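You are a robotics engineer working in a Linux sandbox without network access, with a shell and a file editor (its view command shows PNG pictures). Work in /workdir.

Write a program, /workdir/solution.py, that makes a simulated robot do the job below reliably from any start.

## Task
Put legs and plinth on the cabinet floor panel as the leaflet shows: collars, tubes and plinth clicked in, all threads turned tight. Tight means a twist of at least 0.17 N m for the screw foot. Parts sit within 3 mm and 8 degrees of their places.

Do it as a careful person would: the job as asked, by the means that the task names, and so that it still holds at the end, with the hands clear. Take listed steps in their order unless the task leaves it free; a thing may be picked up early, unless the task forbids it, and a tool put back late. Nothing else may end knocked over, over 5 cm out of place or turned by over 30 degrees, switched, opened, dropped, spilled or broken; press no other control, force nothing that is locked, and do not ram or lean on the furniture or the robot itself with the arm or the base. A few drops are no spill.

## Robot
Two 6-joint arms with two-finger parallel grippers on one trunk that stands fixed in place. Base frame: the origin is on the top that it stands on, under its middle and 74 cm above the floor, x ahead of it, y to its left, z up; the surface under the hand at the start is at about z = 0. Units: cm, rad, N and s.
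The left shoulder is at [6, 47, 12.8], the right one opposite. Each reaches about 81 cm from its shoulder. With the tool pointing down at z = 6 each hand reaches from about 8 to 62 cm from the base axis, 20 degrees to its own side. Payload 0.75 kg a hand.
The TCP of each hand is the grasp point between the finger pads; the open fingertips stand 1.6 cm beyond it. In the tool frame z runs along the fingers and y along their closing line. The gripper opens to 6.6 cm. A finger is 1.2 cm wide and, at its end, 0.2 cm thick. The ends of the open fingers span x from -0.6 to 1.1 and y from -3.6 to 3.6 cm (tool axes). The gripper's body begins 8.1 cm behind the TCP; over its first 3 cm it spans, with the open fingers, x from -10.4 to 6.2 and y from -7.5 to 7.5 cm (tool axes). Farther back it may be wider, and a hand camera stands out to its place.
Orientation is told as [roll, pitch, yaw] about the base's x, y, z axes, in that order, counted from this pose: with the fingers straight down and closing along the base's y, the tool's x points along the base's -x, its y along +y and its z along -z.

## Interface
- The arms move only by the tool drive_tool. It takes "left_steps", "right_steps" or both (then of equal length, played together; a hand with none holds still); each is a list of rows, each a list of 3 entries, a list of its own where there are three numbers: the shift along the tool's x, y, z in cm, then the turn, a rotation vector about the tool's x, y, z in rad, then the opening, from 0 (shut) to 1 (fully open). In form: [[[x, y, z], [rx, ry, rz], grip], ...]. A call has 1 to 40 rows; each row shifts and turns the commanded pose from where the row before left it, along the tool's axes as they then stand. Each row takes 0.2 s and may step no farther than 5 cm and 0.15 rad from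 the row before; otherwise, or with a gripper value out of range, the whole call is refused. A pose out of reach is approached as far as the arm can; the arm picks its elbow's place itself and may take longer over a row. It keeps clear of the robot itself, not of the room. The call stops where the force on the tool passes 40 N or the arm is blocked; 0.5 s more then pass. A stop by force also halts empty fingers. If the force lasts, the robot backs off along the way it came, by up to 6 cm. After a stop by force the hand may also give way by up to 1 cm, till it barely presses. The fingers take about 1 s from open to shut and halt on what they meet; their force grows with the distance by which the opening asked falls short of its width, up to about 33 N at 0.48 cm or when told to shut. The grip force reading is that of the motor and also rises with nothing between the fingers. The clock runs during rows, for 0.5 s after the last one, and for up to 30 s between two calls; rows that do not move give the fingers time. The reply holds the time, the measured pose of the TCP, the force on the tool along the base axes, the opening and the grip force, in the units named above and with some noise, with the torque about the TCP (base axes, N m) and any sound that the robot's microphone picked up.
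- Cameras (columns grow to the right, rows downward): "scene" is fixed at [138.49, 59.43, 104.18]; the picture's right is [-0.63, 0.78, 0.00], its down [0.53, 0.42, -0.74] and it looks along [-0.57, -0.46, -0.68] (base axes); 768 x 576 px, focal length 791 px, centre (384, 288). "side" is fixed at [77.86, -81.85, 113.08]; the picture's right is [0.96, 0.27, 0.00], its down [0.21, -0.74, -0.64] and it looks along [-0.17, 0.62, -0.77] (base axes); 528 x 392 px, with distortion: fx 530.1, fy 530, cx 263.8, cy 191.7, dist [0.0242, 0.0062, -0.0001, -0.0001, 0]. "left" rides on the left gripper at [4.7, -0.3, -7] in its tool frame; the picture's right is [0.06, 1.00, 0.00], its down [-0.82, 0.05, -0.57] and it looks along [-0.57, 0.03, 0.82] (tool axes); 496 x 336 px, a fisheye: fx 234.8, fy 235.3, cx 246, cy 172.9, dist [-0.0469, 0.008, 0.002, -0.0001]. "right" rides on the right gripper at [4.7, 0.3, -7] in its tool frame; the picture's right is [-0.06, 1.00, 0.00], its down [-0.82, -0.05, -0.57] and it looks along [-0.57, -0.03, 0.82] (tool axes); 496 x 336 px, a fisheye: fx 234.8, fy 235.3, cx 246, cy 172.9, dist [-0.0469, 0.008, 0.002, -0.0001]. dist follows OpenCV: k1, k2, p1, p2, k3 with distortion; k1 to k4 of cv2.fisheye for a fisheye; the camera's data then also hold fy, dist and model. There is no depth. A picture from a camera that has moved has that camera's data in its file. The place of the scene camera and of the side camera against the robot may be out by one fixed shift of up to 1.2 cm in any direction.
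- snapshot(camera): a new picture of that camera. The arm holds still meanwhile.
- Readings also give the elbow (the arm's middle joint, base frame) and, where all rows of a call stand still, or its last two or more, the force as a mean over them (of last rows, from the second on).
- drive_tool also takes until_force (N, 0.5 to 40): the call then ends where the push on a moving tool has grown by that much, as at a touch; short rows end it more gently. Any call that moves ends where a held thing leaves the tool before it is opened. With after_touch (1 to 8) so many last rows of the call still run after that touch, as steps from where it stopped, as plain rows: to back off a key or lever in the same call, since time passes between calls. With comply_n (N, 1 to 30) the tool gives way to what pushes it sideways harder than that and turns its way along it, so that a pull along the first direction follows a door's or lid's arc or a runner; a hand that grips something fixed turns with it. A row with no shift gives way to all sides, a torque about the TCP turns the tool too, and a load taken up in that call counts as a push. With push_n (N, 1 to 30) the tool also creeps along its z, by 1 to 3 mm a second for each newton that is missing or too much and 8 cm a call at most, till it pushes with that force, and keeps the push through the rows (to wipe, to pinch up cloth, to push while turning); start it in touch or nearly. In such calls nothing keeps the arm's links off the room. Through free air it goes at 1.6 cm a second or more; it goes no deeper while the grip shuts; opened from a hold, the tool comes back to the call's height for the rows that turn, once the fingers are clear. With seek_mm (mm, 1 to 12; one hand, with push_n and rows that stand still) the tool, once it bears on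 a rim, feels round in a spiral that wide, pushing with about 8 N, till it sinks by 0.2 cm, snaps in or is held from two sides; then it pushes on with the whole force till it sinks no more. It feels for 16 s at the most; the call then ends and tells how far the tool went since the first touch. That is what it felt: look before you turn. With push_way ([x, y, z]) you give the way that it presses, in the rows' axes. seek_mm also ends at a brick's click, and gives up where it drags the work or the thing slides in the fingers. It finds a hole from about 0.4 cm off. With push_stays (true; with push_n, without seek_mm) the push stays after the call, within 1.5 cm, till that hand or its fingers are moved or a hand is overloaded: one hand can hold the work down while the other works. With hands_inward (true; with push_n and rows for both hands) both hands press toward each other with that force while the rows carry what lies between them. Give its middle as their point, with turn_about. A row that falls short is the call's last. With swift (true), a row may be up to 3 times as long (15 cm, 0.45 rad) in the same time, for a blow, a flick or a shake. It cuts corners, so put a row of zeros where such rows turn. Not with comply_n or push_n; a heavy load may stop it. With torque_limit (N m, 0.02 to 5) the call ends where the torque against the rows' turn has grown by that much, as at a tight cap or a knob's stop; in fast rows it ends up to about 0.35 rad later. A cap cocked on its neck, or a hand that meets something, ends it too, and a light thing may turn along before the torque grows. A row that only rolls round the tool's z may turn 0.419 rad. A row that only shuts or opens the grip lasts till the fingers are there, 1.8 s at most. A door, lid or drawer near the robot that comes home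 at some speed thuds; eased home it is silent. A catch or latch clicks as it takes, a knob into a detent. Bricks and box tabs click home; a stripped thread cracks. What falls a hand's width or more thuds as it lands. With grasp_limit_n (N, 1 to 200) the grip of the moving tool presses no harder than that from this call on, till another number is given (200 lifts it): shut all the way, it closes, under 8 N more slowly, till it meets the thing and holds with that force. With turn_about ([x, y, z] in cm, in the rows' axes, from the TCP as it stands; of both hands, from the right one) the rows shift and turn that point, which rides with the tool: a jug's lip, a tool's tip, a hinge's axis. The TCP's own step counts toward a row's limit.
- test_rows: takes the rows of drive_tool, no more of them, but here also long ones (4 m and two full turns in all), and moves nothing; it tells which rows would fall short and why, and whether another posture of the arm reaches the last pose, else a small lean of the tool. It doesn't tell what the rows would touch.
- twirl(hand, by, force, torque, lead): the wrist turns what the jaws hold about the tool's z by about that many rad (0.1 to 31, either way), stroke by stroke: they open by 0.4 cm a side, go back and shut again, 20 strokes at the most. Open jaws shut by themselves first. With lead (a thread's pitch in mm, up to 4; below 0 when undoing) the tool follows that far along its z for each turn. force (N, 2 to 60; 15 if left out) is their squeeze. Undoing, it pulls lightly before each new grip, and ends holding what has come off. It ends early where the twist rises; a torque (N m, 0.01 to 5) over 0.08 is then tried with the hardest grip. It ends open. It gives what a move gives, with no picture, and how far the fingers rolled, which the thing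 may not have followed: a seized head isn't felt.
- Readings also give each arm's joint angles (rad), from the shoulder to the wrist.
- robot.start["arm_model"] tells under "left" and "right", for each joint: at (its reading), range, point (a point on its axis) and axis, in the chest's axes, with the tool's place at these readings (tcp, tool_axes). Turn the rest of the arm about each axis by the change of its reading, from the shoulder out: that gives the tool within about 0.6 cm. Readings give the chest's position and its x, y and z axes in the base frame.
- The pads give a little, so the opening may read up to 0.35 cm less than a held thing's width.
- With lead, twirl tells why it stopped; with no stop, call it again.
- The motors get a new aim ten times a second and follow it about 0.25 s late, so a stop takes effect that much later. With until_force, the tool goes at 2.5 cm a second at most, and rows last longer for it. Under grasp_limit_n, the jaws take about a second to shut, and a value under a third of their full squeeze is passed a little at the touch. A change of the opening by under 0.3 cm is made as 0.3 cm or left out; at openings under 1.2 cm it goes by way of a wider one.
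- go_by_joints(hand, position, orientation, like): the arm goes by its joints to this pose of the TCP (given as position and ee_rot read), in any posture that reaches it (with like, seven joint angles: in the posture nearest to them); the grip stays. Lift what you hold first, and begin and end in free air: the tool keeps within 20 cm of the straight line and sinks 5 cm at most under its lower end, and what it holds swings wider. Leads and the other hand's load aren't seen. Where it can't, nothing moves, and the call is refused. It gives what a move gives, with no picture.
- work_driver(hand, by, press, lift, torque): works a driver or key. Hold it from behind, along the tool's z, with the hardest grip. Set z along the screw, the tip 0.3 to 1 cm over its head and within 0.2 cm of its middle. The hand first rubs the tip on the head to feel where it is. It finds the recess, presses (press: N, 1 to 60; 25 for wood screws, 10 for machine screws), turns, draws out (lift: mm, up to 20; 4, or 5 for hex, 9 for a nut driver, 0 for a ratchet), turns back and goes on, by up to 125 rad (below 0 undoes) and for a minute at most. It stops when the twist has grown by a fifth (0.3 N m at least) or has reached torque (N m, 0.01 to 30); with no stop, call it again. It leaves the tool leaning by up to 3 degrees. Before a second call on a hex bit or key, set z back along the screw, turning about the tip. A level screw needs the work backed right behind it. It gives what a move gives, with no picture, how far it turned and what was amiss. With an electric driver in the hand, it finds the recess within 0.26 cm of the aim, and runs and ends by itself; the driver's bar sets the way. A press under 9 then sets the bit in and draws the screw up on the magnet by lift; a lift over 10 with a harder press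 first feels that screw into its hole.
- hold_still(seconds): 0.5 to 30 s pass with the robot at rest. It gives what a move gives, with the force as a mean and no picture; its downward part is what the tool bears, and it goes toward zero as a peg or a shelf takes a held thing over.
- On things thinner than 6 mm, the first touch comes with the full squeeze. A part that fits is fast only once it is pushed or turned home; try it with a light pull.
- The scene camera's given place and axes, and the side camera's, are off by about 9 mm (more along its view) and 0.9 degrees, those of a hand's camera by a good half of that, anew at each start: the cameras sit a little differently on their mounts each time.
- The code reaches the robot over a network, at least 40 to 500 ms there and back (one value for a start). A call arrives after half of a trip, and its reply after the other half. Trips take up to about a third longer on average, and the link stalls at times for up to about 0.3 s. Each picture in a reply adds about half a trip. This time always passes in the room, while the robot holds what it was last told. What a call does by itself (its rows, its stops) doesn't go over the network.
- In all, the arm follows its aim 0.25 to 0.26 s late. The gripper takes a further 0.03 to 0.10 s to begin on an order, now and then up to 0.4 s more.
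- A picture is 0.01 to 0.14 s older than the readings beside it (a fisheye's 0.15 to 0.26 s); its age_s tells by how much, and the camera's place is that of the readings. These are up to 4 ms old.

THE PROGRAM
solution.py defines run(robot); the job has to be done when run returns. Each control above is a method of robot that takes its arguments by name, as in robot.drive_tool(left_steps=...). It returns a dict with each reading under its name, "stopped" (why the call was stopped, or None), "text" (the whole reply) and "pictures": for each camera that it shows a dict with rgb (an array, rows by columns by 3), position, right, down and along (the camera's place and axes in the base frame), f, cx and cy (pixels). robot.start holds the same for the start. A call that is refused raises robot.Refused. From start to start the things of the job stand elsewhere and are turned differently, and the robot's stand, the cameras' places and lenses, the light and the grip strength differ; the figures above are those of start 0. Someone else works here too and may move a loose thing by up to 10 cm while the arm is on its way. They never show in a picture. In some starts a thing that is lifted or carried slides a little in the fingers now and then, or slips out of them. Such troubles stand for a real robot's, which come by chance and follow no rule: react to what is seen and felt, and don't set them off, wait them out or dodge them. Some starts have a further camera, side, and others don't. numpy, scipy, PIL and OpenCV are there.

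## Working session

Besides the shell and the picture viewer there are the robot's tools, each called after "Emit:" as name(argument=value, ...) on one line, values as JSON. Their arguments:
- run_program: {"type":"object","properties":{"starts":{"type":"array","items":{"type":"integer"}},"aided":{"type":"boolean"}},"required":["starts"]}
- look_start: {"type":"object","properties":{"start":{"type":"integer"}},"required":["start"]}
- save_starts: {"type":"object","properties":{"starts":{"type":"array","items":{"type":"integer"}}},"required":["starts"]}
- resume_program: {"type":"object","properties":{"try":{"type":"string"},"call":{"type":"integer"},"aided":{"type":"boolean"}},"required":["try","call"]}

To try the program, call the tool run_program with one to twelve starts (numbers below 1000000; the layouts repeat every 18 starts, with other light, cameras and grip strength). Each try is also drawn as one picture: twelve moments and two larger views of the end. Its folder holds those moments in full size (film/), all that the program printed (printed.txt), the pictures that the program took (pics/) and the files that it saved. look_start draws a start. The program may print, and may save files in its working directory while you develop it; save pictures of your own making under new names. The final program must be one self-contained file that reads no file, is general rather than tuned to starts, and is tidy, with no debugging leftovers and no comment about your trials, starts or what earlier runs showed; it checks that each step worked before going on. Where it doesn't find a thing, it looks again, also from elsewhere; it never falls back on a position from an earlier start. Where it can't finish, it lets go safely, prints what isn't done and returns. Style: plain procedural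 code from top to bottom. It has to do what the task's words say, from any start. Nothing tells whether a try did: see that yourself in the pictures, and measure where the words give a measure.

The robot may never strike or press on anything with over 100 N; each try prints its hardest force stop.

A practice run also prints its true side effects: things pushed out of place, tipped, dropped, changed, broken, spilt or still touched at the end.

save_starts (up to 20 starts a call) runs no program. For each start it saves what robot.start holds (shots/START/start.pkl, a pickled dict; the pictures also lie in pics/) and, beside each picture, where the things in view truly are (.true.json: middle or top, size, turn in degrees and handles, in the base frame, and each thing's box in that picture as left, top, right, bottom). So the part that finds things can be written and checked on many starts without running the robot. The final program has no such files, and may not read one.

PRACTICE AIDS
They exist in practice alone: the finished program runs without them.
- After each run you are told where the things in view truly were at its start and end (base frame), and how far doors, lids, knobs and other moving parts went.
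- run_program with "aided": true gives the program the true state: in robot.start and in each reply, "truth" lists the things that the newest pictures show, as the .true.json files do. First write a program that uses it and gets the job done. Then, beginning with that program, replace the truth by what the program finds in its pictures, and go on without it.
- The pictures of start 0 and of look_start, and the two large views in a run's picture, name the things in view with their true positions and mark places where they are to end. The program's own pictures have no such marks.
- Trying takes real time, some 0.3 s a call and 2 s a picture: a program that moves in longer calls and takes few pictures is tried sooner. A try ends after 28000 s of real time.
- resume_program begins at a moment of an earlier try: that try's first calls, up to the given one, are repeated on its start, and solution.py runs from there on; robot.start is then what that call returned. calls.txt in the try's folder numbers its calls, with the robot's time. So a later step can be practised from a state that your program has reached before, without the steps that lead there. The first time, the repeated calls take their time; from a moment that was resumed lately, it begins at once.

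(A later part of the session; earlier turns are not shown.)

View /tmp/a.png

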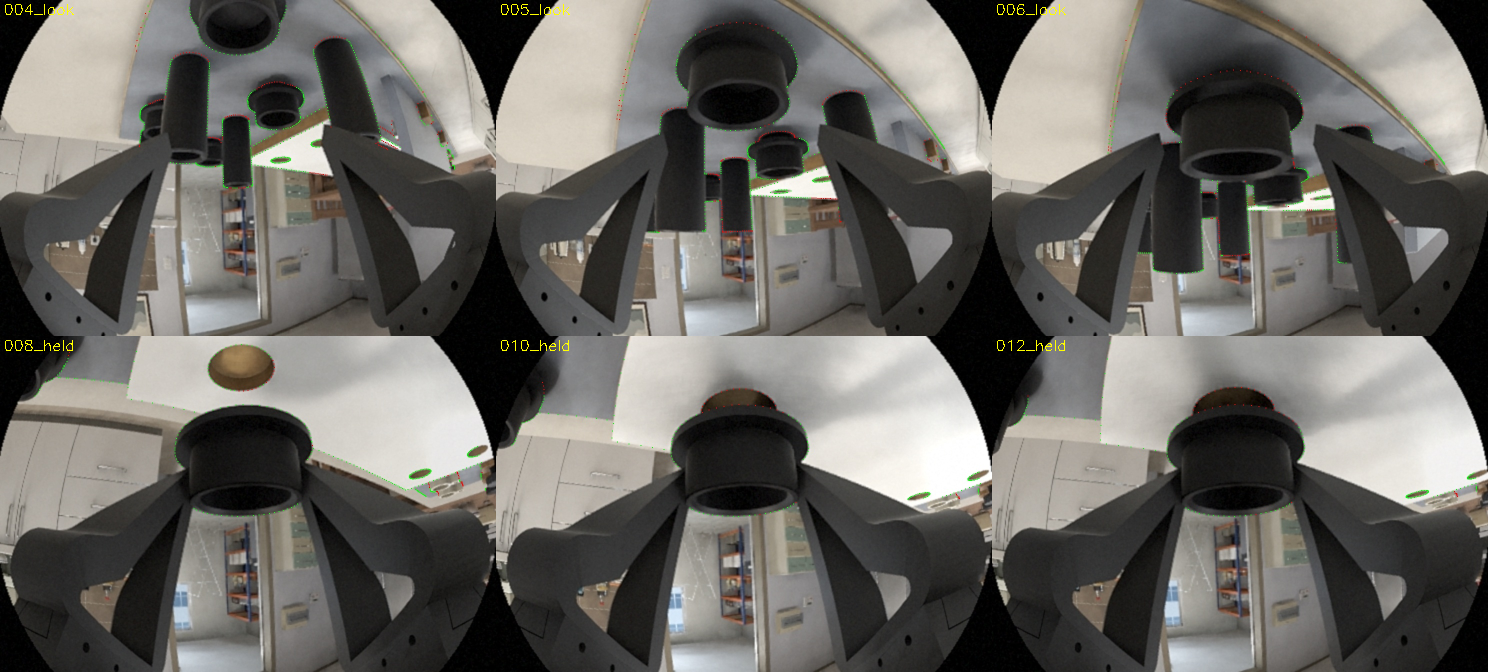

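```bash
cd /workdir; ls; ls dev runs; wc -l dev/*.py; cat dev/build.sh
```

```text
dev
pics
runs
shots
solution.py
start0
dev:
an1.py
an2.py
an3.py
an4.py
an5.py
an6.py
an7.py
an8.py
ba.py
build.sh
devtools.py
dv.py
e1.py
explore2.py
fing.py
holes0.py
mont.py
p1_geom.py
p2_kin.py
p3_shapes.py
p4_fit.py
p5_arm.py
parts.py

runs:
003_start12
004_start12
005_start3
006_start12
   13 dev/an1.py
   15 dev/an2.py
   10 dev/an3.py
   22 dev/an4.py
   16 dev/an5.py
   18 dev/an6.py
   14 dev/an7.py
   13 dev/an8.py
   41 dev/ba.py
   55 dev/devtools.py
   28 dev/dv.py
   37 dev/e1.py
   49 dev/explore2.py
   41 dev/fing.py
   26 dev/holes0.py
   13 dev/mont.py
  111 dev/p1_geom.py
   48 dev/p2_kin.py
  175 dev/p3_shapes.py
  159 dev/p4_fit.py
  212 dev/p5_arm.py
   37 dev/parts.py
 1153 total
#!/bin/bash
# usage: build.sh experiment.py  -> solution.py with the development helpers
cd /workdir; cat dev/p[0-9]*.py dev/devtools.py $1 > solution.py; python3 -c "import ast;ast.parse(open('solution.py').read())"
```

```bash
cd /workdir; cat dev/p1_geom.py dev/p2_kin.py dev/p3_shapes.py
```

```text
import numpy as np
import cv2
from scipy.spatial import ConvexHull
from scipy.spatial.transform import Rotation

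# ---------------------------------------------------------------- poses (cm, rad)

UP = np.array([0.0, 0.0, 1.0])
TOOL_DOWN = np.diag([-1.0, 1.0, -1.0])


def unit(v):
    return v / (np.linalg.norm(v, axis=-1, keepdims=True) + 1e-12)


def rot(w):
    return Rotation.from_rotvec(np.asarray(w, float)).as_matrix()


def rotvec(R):
    return Rotation.from_matrix(R).as_rotvec()


def pose(p=(0, 0, 0), R=None):
    T = np.eye(4)
    T[:3, 3] = p
    if R is not None:
        T[:3, :3] = R
    return T


def inv(T):
    return pose(-T[:3, :3].T @ T[:3, 3], T[:3, :3].T)


def put(T, P):
    return np.asarray(P, float) @ T[:3, :3].T + T[:3, 3]


def nudged(T, d):
    """T shifted by d[:3] and turned about its own origin by d[3:], both in the outer frame."""
    return pose(T[:3, 3] + d[:3], rot(d[3:]) @ T[:3, :3])


def shifted(T, d):
    return pose(T[:3, 3] + np.asarray(d, float), T[:3, :3])


def gap(A, B):
    """The nudge that takes pose B to pose A."""
    return np.r_[A[:3, 3] - B[:3, 3], rotvec(A[:3, :3] @ B[:3, :3].T)]


def yaw_of(T):
    return np.arctan2(T[1, 0], T[0, 0])


def lean_of(T):
    return np.arccos(np.clip(T[2, 2], -1, 1))


def wrap(a):
    return (a + np.pi) % (2 * np.pi) - np.pi


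# ---------------------------------------------------------------- cameras

def camera_pose(pic):
    u, _, vt = np.linalg.svd(np.array([pic["right"], pic["down"], pic["along"]], float).T)
    return pose(pic["position"], u @ vt)


def bend(pic, r):
    """Distance from the picture's centre, in focal lengths, of a ray at angle r to the axis."""
    k = pic.get("dist", np.zeros(5))
    if pic.get("model") == "fisheye":
        s = r * r
        return r * (1 + s * (k[0] + s * (k[1] + s * (k[2] + s * k[3]))))
    t = np.tan(np.minimum(r, 1.2))
    return t * (1 + t * t * (k[0] + t * t * k[1]))


def project(pic, P):
    """Pixels of points given in the camera's frame."""
    rho = np.hypot(P[..., 0], P[..., 1]) + 1e-9
    s = bend(pic, np.minimum(np.arctan2(rho, P[..., 2]), 1.7)) / rho
    return np.stack([pic["cx"] - 0.5 + pic["f"] * s * P[..., 0],
                     pic["cy"] - 0.5 + pic.get("fy", pic["f"]) * s * P[..., 1]], -1)


def rays(pic, uv):
    """Unit rays in the camera's frame through pixels."""
    x = (uv[..., 0] + 0.5 - pic["cx"]) / pic["f"]
    y = (uv[..., 1] + 0.5 - pic["cy"]) / pic.get("fy", pic["f"])
    d = np.hypot(x, y) + 1e-9
    table = np.linspace(0, 1.5 if pic.get("model") == "fisheye" else 1.1, 1500)
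    r = np.interp(d, bend(pic, table), table)
    return np.stack([np.sin(r) * x / d, np.sin(r) * y / d, np.cos(r)], -1)


def in_picture(pic, uv, margin=3):
    h, w = pic["rgb"].shape[:2]
    ok = (uv[..., 0] > margin) & (uv[..., 0] < w - 1 - margin) & (uv[..., 1] > margin) & (uv[..., 1] < h - 1 - margin)
    if pic.get("model") == "fisheye":
        ok &= np.hypot(uv[..., 0] - pic["cx"], uv[..., 1] - pic["cy"]) < 0.5 * w - 3 - margin
    return ok


def sample(image, uv):
    m = np.ascontiguousarray(uv, np.float32)
    return cv2.remap(image, m, None, cv2.INTER_LINEAR, borderMode=cv2.BORDER_REPLICATE)

# ---------------------------------------------------------------- the arms' kinematics

JOINTS = [0, 1, 3, 4, 5, 6]


def arm_from_model(model, chest):
    points = put(chest, np.array(model["point"])[JOINTS])
    axes = unit(np.array(model["axis"])[JOINTS] @ chest[:3, :3].T)
    u, _, vt = np.linalg.svd(np.array(model["tool_axes"]).T)
    return {"at": np.array(model["at"])[JOINTS], "range": np.array(model["range"])[JOINTS],
            "points": points, "axes": axes, "tool": chest @ pose(model["tcp"], u @ vt)}


def forward(arm, q):
    """The tool's pose and its Jacobian at joint angles q."""
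    T = np.eye(4)
    points, axes = [], []
    for point, axis, R in zip(arm["points"], arm["axes"], rot(arm["axes"] * (q - arm["at"])[:, None])):
        points.append(put(T, point))
        axes.append(T[:3, :3] @ axis)
        T = T @ pose(point - R @ point, R)
    T = T @ arm["tool"]
    axes = np.array(axes)
    return T, np.vstack([np.cross(axes, T[:3, 3] - np.array(points)).T, axes.T])


def inverse(arm, T, q):
    """Joint angles near q for a tool pose, and how far they fall short of it."""
    scale = np.array([1, 1, 1, 20, 20, 20.0])
    for _ in range(60):
        now, J = forward(arm, q)
        e = gap(T, now) * scale
        if np.linalg.norm(e) < 1e-3:
            break
        J = J * scale[:, None]
        step = np.linalg.solve(J.T @ J + 0.3 * np.eye(6), J.T @ e)
        q = np.clip(q + step * min(1, 0.3 / (np.abs(step).max() + 1e-9)), arm["range"][:, 0], arm["range"][:, 1])
        q[2] = max(q[2], 0.25)
    return q, np.linalg.norm(e)


def read_pose(reply, hand):
    return pose(reply[hand + "_position"], Rotation.from_euler("xyz", reply[hand + "_ee_rot"]).as_matrix() @ TOOL_DOWN)


def read_joints(reply, hand):
    return np.array(reply[hand + "_joint angles"], float)[JOINTS]

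# ---------------------------------------------------------------- shapes of the kit's parts and of the fingers

ROOM, FINGER, BLACK, WHITE, STRIPE, MAT, WOOD, BLUE, CREAM, STEEL, TABLE = range(11)
COLOURS = np.array([[140, 132, 120], [35, 35, 35], [32, 32, 33], [232, 232, 232], [155, 165, 185], [100, 107, 120],
                    [135, 95, 45], [125, 135, 158], [200, 195, 175], [170, 170, 165], [195, 192, 183]], float)


def ring(r, z0, z1, colour, bore=0.0):
    return {"r": r, "z": (z0, z1), "bore": bore, "colour": colour}


def hull(points, colour, traced=True):
    """A convex solid: its faces' planes and its sharp edges."""
    h = ConvexHull(np.array(points, float))
    edges = [h.points[np.delete(h.simplices[i], k)] for i in range(len(h.simplices))
             for k, j in enumerate(h.neighbors[i]) if i < j and h.equations[i, :3] @ h.equations[j, :3] < 0.999]
    return {"planes": np.unique(h.equations.round(5), axis=0), "edges": edges if traced else [], "colour": colour,
            "low": h.min_bound, "high": h.max_bound}


def box(x, y, z, colour, traced=True):
    return hull([(a, b, c) for a in x for b in y for c in z], colour, traced)


# The panel's frame: origin in the middle of its upper face, -x toward the edge marked for the plinth.
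HOLES = np.array([[-3.5, -13.5, 0], [6.0, -13.5, 0], [-3.5, 13.5, 0], [6.0, 13.5, 0]])
HOLE_RADIUS = 1.72
STRIPE_X = (-9.8, -8.4)
STRIPE_Y = 18.7
PANEL_TOP = 2.7
MAT_TOP = 0.9

# Every part's origin is the middle of its underside.
SHAPES = {
    "panel": [dict(box((-10.5, 10.5), (-19, 19), (-1.8, 0), WOOD), face=True)],
    "board": [box((-19.7, 11.3), (-40, 40), (-2.7, -2.0), WOOD), box((-19.48, 11.08), (-39.78, 39.78), (-2.6, -1.8), MAT),
              box((-28, 13), (-46, 43), (-3, -2.7), TABLE, False)]
             + [box((-18.2, -4.0), (y - 2, y + 2), (-1.8, -0.4), WOOD) for y in (26.2, 35.2)]
             + [box(x, (y - 1.5, y + 1.5), (-1.8, 0.4), WOOD) for y in (-8, 8) for x in ((-19.3, -17.93), (-16.67, -15.3))],
    "collar": [ring(1.66, 0, 1.0, BLACK), ring(2.79, 1.0, 1.38, BLACK), ring(2.13, 1.38, 3.36, BLACK)],
    "tube": [ring(1.665, 0, 8.14, BLACK)],
    "foot": [ring(1.17, 0, 2.9, BLACK), ring(2.55, 2.9, 4.0, BLACK)],
    "clip": [ring(2.24, 0, 1.6, CREAM, 1.75), box((-4.2, -2.6), (-0.8, 0.8), (0, 1.6), CREAM),
             box((-2.6, -2.1), (-0.55, 0.55), (0, 1.6), CREAM)],
    "plinth": [box((-0.6, 0.6), (-19, 19), (0, 9.2), BLUE)]
              + [box(x, (y - w, y + w), z, STEEL) for y in (-13.5, 13.5)
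                 for x, w, z in (((0.6, 0.7), 1.2, (3.6, 6.2)), ((0.7, 2.6), 0.5, (4.1, 4.6)), ((1.85, 2.55), 0.35, (2.7, 4.1)))],
}


def thing(kind, T):
    return {"kind": kind, "T": T, "shape": SHAPES[kind]}


def cast(things, origin, directions):
    """For rays from one point: the distance, colour and number of the first thing that each meets."""
    n = len(directions)
    depth, colour, owner = np.full(n, 1e4), np.full(n, ROOM), np.full(n, -1)
    with np.errstate(divide="ignore", invalid="ignore"):
        for k, t in enumerate(things):
            o = (origin - t["T"][:3, 3]) @ t["T"][:3, :3]
            d = directions @ t["T"][:3, :3] + 1e-12
            for s in t["shape"]:
                if "planes" in s:
                    slope = d @ s["planes"][:, :3].T
                    at = -(s["planes"][:, :3] @ o + s["planes"][:, 3]) / slope
                    near = np.where(slope < 0, at, -1e9).max(1)
                    far = np.where(slope > 0, at, 1e9).min(1)
                else:
                    a, b = d[:, 0] ** 2 + d[:, 1] ** 2, d[:, :2] @ o[:2]
                    root = np.sqrt(b * b - a * (o[:2] @ o[:2] - s["r"] ** 2))
                    z0, z1 = (s["z"][0] - o[2]) / d[:, 2], (s["z"][1] - o[2]) / d[:, 2]
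                    near = np.maximum((-b - root) / a, np.minimum(z0, z1))
                    far = np.minimum((-b + root) / a, np.maximum(z0, z1))
                    if s["bore"]:
                        root = np.sqrt(b * b - a * (o[:2] @ o[:2] - s["bore"] ** 2))
                        near = np.where((near > (-b - root) / a) & (near < (-b + root) / a), (-b + root) / a, near)
                hit = (near < far) & (near > 0) & (near < depth)
                depth[hit], colour[hit], owner[hit] = near[hit], s["colour"], k
                if s.get("face"):
                    p = o + d[hit] * near[hit, None]
                    c = np.where((p[:, 0] > STRIPE_X[0]) & (p[:, 0] < STRIPE_X[1]) & (np.abs(p[:, 1]) < STRIPE_Y), STRIPE, WHITE)
                    bare = (p[:, 2] < -1e-3) | (np.linalg.norm(p[:, None] - HOLES, axis=2).min(1) < HOLE_RADIUS)
                    colour[hit] = np.where(bare, WOOD, c)
    return depth, colour, owner


def line_points(a, b, step):
    a, b = np.array(a, float), np.array(b, float)
    n = max(2, int(np.linalg.norm(b - a) / step))
    return np.hstack([a + (b - a) * ((np.arange(n) + 0.5) / n)[:, None], np.tile(unit(b - a), (n, 1))])


def circle_points(centre, r, step):
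    a = np.linspace(0, 2 * np.pi, max(16, int(2 * np.pi * r / step)), endpoint=False)
    return np.c_[centre + r * np.c_[np.cos(a), np.sin(a), 0 * a], -np.sin(a), np.cos(a), 0 * a]


def outline(t, eye):
    """Points and directions, in the thing's own frame, along the lines where it may show an edge."""
    o = put(inv(t["T"]), eye)
    step = 0.7 if t["kind"] in ("panel", "board", "plinth") else 0.25
    out = [np.zeros((0, 6))]
    for s in t["shape"]:
        if "planes" in s:
            out += [line_points(a, b, step) for a, b in s["edges"]]
        else:
            out += [circle_points([0, 0, z], r, step) for z in s["z"] for r in (s["r"], s["bore"]) if r]
            if np.hypot(o[0], o[1]) > s["r"]:
                for side in (-1, 1):
                    a = np.arctan2(o[1], o[0]) + side * np.arccos(s["r"] / np.hypot(o[0], o[1]))
                    x, y = s["r"] * np.cos(a), s["r"] * np.sin(a)
                    out.append(line_points([x, y, s["z"][0]], [x, y, s["z"][1]], step))
        if s.get("face"):
            out += [circle_points(h, HOLE_RADIUS, 0.25) for h in HOLES]
            out += [line_points([x, -STRIPE_Y, 0], [x, STRIPE_Y, 0], step) for x in STRIPE_X]
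    return np.vstack(out)


def finger_shape(side):
    tip = [(x, side * y, 1.63) for x in (-0.17, 0.82) for y in (0, 0.18)]
    root = [(x, side * y, -3) for x in (-1.79, 1.75) for y in (0.44, 2.16)]
    blade = hull(tip + root, FINGER, False)
    blade["edges"] = [np.array(e) for e in ((tip[0], tip[2]), (tip[0], root[0]), (tip[3], root[3]))]
    heel = [(x, side * y, z) for y in (0.4, 3.6) for x, z in ((-2, -3), (1.8, -3), (2.7, -4.4), (2.7, -6), (1.8, -8), (-3.2, -8))]
    return [blade, hull(heel, FINGER, False)]


FINGERS = {side: finger_shape(side) for side in (-1, 1)}


def fingers(tool, width):
    return [{"kind": "finger", "T": tool @ pose([0, side * width / 2, 0]), "shape": FINGERS[side]} for side in (-1, 1)]


def surface_points(points, step):
    """Points about `step` apart on the faces of the convex hull of some points."""
    h = ConvexHull(np.array(points, float))
    out = []
    for a, b, c in h.points[h.simplices]:
        n = int(max(np.linalg.norm(b - a), np.linalg.norm(c - a), np.linalg.norm(c - b)) / step) + 1
        out += [a + (b - a) * i / n + (c - a) * j / n for i in range(n + 1) for j in range(n + 1 - i)]
    out = np.array(out)
    return out[np.unique(np.round(out / step), axis=0, return_index=True)[1]]


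def box_points(x, y, z, step):
    return surface_points([(a, b, c) for a in x for b in y for c in z], step)


BLADE_POINTS = surface_points([(x, y, 1.63) for x in (-0.2, 0.85) for y in (0, 0.25)]
                              + [(x, y, -3) for x in (-1.8, 1.8) for y in (0.4, 2.2)], 0.7)
HEEL_POINTS = box_points((-2.6, 2.6), (0.4, 3.8), (-8.1, -3.6), 1.4)
BODY_POINTS = np.vstack([box_points((-3.5, 2.7), (-7.5, 7.5), (-13, -8.1), 1.6), box_points((2.7, 6.2), (-1.8, 1.8), (-10, -5.8), 1.2),
                         box_points((-10.4, -3.5), (-2.5, 2.5), (-14, -8.1), 2.0), box_points((-3.5, 3.5), (-3.5, 3.5), (-23, -13), 2.5)])


def hand_points(width, blades=True):
    finger = (np.vstack([BLADE_POINTS, HEEL_POINTS]) if blades else HEEL_POINTS) + [0, width / 2, 0]
    return np.vstack([finger, finger * [1, -1, 1], BODY_POINTS])


def distance(things, P):
    """How far each point is from the nearest of the things; less than zero inside."""
    least = np.full(P.shape[:-1], 1e3)
    for t in things:
        p = (P - t["T"][:3, 3]) @ t["T"][:3, :3]
        for s in t["shape"]:
            if "planes" in s:
                d = np.maximum(s["low"] - p, p - s["high"])
            else:
                d = np.stack([np.hypot(p[..., 0], p[..., 1]) - s["r"], np.maximum(s["z"][0] - p[..., 2], p[..., 2] - s["z"][1])], -1)
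            least = np.minimum(least, np.sqrt((np.maximum(d, 0) ** 2).sum(-1)) + np.minimum(d.max(-1), 0))
    return least
```

```bash
cd /workdir; cat dev/p4_fit.py
```

```text
# ---------------------------------------------------------------- fitting the shapes to a picture

def picture(pic):
    """The picture with its float copy."""
    return dict(pic, image=pic["rgb"].astype(np.float32))


def visible_edges(pic, C, things, used):
    """The edges that the things numbered in `used` should show from the camera pose C."""
    eye, to_camera = C[:3, 3], inv(C)
    rows = [outline(things[k], eye) for k in used]
    owner = np.concatenate([np.full(len(r), k) for k, r in zip(used, rows)])
    local = np.vstack([r[:, :3] for r in rows])
    P = np.vstack([put(things[k]["T"], r[:, :3]) for k, r in zip(used, rows)])
    D = np.vstack([r[:, 3:] @ things[k]["T"][:3, :3].T for k, r in zip(used, rows)])
    Pc = put(to_camera, P)
    uv = project(pic, Pc)
    along = project(pic, put(to_camera, P + 0.01 * D)) - uv
    keep = in_picture(pic, uv, 5) & (Pc[:, 2] > 0)
    owner, local, P, uv, along = owner[keep], local[keep], P[keep], uv[keep], along[keep]
    normal = unit(along)[:, ::-1] * [1, -1]
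    steps = np.array([-2.5, -0.3, 0.3, 2.5])
    probes = rays(pic, uv[:, None] + normal[:, None] * steps[:, None]).reshape(-1, 3) @ C[:3, :3].T
    depth, colour, hit = (a.reshape(-1, 4) for a in cast(things, eye, probes))
    distance = np.linalg.norm(P - eye, axis=1)
    keep = (colour[:, 0] == colour[:, 1]) & (colour[:, 2] == colour[:, 3]) & (colour[:, 1] != colour[:, 2])
    keep &= (depth[:, 1:3].min(1) > distance * 0.97 - 0.1) & (hit[:, 1:3] == owner[:, None]).any(1)
    keep &= (colour != FINGER).all(1) | (colour == CREAM).any(1) | (colour == BLUE).any(1)
    keep &= (colour != ROOM).all(1) | (colour == BLACK).any(1) | (colour == WHITE).any(1)
    keep &= np.linalg.norm(COLOURS[colour[:, 2]] - COLOURS[colour[:, 1]], axis=1) > 60
    return {"owner": owner[keep], "local": local[keep], "uv": uv[keep], "normal": normal[keep],
            "sides": colour[keep, 1:3], "weight": np.minimum(1, np.linalg.norm(along[keep], axis=1) * 100 * 0.25 / 2.5)}


def edge_strength(pic, edges, reach):
    """How well the picture matches each edge at every half pixel along its normal."""
    steps = np.arange(-reach - 2, reach + 2.01, 0.5)
    at = edges["uv"][:, None] + edges["normal"][:, None] * steps[:, None]
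    along = edges["normal"][:, None, ::-1] * [1, -1]
    line = (sample(pic["image"], at) + sample(pic["image"], at + along) + sample(pic["image"], at - along)) / 3
    a, b = COLOURS[edges["sides"][:, 0]], COLOURS[edges["sides"][:, 1]]
    level = np.einsum("nsc,nc->ns", line, (b - a) / ((b - a) ** 2).sum(1)[:, None])
    strength = level[:, 6:-2] - level[:, 2:-6]
    bright = np.log(line.mean(2) / pic.get("gain", 1.0) + 15)
    off = np.maximum(np.abs(bright[:, :-8] - np.log(a.mean(1) + 15)[:, None]), np.abs(bright[:, 8:] - np.log(b.mean(1) + 15)[:, None]))
    likeness = np.exp(-(np.maximum(off - 0.35, 0) / 0.35) ** 2) * in_picture(pic, at[:, 4:-4], 2)
    return steps[4:-4], strength / pic.get("gain", 1.0), likeness


def find_edges(pic, edges, reach):
    """How far along its normal each edge shows, and whether it shows at all."""
    steps, strength, likeness = edge_strength(pic, edges, reach)
    peak = np.zeros_like(strength, bool)
    peak[:, 1:-1] = (strength[:, 1:-1] >= strength[:, :-2]) & (strength[:, 1:-1] > strength[:, 2:])
    score = np.minimum(strength, 0.6) * likeness * peak
    k = np.clip((score * (1 - 0.4 * (steps / reach) ** 2)).argmax(1), 1, len(steps) - 2)
    i = np.arange(len(k))
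    a, b, c = strength[i, k - 1], strength[i, k], strength[i, k + 1]
    return steps[k] + 0.5 * np.clip(0.5 * (c - a) / (2 * b - a - c + 1e-9), -1, 1), score[i, k] > 0.15


def edge_slopes(pic, C, things, edges):
    """Pixels that each edge moves along its normal per nudge of the camera, and per nudge of its own thing."""
    poses = np.array([t["T"] for t in things])[edges["owner"]]
    arm = np.einsum("nij,nj->ni", poses[:, :3, :3], edges["local"])
    P = arm + poses[:, :3, 3]
    to_camera = inv(C)
    g = np.stack([((project(pic, put(to_camera, P + 0.01 * e)) - edges["uv"]) * edges["normal"]).sum(1) * 100 for e in np.eye(3)], 1)
    return -np.hstack([g, np.cross(P - C[:3, 3], g)]), np.hstack([g, np.cross(arm, g)])


def fit(pic, C, things, spread, free=None, used=None, reaches=(12, 8, 5, 3, 2, 2)):
    """Fit the camera's pose, and the poses of the free things, to the edges in a picture.

    spread is the covariance of the camera's guess, and free maps a thing's number to the covariance of its guess.
    The free things are updated in place. Returns the camera's pose, the covariance of all that was fitted
    and, for each thing, how many edges it should show and how many of them were found."""
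    free = free or {}
    used = [k for k, t in enumerate(things) if t["kind"] != "finger"] if used is None else used
    n = 6 + 6 * len(free)
    prior = np.zeros((n, n))
    for j, S in enumerate([spread] + list(free.values())):
        prior[6 * j:6 * j + 6, 6 * j:6 * j + 6] = np.linalg.inv(S)
    guesses = [C] + [things[k]["T"] for k in free]
    H, seen = prior, np.zeros((len(things), 2))
    for reach in reaches:
        edges = visible_edges(pic, C, things, used)
        if len(edges["uv"]) < 5:
            break
        offset, found = find_edges(pic, edges, reach)
        by_camera, by_thing = edge_slopes(pic, C, things, edges)
        J = np.hstack([by_camera] + [by_thing * (edges["owner"] == k)[:, None] for k in free])
        drift = np.concatenate([gap(a, b) for a, b in zip([C] + [things[k]["T"] for k in free], guesses)])
        step = np.zeros(n)
        for width in np.geomspace(reach, max(0.5, reach / 6), 6):
            w = found * edges["weight"] / (1 + ((offset - J @ step) / width) ** 2) ** 2 / max(1.0, width) ** 2
            H = prior + (J.T * w) @ J
            step = np.linalg.solve(H, (J.T * w) @ offset - prior @ drift)
        C = nudged(C, step[:6])
        for j, k in enumerate(free):
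            things[k]["T"] = nudged(things[k]["T"], step[6 + 6 * j:12 + 6 * j])
        good = found & (np.abs(offset - J @ step) < 1.0)
        seen = np.stack([np.bincount(edges["owner"], w, len(things)) for w in (edges["weight"], edges["weight"] * good)], 1)
    return C, np.linalg.inv(H), seen


def covariance(shift, turn):
    return np.diag(np.r_[np.ones(3) * shift, np.ones(3) * turn] ** 2)


def align_roughly(pic, C, things, spread):
    """The camera pose within its spread at which the picture's light and dark best match the things."""
    h, w = pic["rgb"].shape[:2]
    uv = np.stack(np.meshgrid(np.arange(4, w, 9.0), np.arange(4, h, 9.0)), -1).reshape(-1, 2)
    d = rays(pic, uv) @ C[:3, :3].T
    solid = [t for t in things if t["kind"] != "finger" and not t.get("held")]
    carried = [t for t in things if t["kind"] == "finger" or t.get("held")]
    depth, colour, _ = cast(solid, C[:3, 3], d)
    clear = (cast(carried, C[:3, 3], d)[2] < 0) & in_picture(pic, uv, 0)
    mask = cv2.resize(cv2.erode(clear.reshape(-1, len(np.arange(4, w, 9.0))).astype(np.float32), np.ones((2, 2))), (w, h))
    keep = (colour != ROOM) & (depth < 80)
    P, wanted = d[keep] * depth[keep, None], np.log(COLOURS[colour[keep]] + 20)
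    wanted = np.c_[wanted.mean(1), 1.5 * (wanted[:, 0] - wanted[:, 2])]
    image = np.log(pic["image"] + 20)
    image = np.dstack([image.mean(2), 1.5 * (image[..., 0] - image[..., 2]), mask])
    image = cv2.GaussianBlur(image, (0, 0), 1.5)
    random = np.random.default_rng(0)
    prior = np.linalg.inv(spread)
    mean, S = np.zeros(6), spread
    for _ in range(7):
        tries = np.vstack([mean, random.multivariate_normal(mean, S, 250)])
        at = project(pic, (P - tries[:, None, :3]) @ (rot(tries[:, 3:]) @ C[:3, :3]))
        got = sample(image, at)
        weight = got[..., 2:] * in_picture(pic, at, 0)[..., None]
        total = weight.sum(1, keepdims=True) + 1e-6
        a = got[..., :2] - (got[..., :2] * weight).sum(1, keepdims=True) / total
        b = wanted - (wanted * weight).sum(1, keepdims=True) / total
        score = (a * b * weight).sum((1, 2)) / np.sqrt((a * a * weight).sum((1, 2)) * (b * b * weight).sum((1, 2)) + 1e-6)
        score -= 0.003 * np.einsum("ni,ij,nj->n", tries, prior, tries)
        best = tries[np.argsort(-score)[:20]]
        S = 0.7 * np.cov(best.T) + 0.3 * S
        mean = best.mean(0)
    return nudged(C, mean)


def fit_mount(pic, mount, width):
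    """Where the hand's camera really sits, told by the outline of the fingers, and the share of it that was found."""
    blades = [{"kind": "blade", "T": f["T"], "shape": [dict(f["shape"][0], colour=BLACK)]} for f in fingers(np.eye(4), width)]
    edges = visible_edges(pic, mount, blades, [0, 1])
    P = np.array([put(blades[k]["T"], p) for k, p in zip(edges["owner"], edges["local"])])
    outward = np.where(edges["sides"][:, :1] == BLACK, 3, -3) * edges["normal"]
    grey = np.log(cv2.GaussianBlur(pic["image"].mean(2), (0, 0), 1.5) + 20)
    span = np.arange(-1.8, 1.81, 0.15)
    tries = np.stack(np.meshgrid(span, span, span), -1).reshape(-1, 3)
    uv = project(pic, (P - mount[:3, 3] - tries[:, None]) @ mount[:3, :3])
    score = np.clip(sample(grey, uv + outward) - sample(grey, uv - outward), -1, 0.8).mean(1)
    mount, _, seen = fit(pic, shifted(mount, tries[score.argmax()]), blades, covariance(0.5, 0.005), reaches=(8, 5, 3, 2, 2))
    return mount, seen[:, 1].sum() / max(seen[:, 0].sum(), 1)
```

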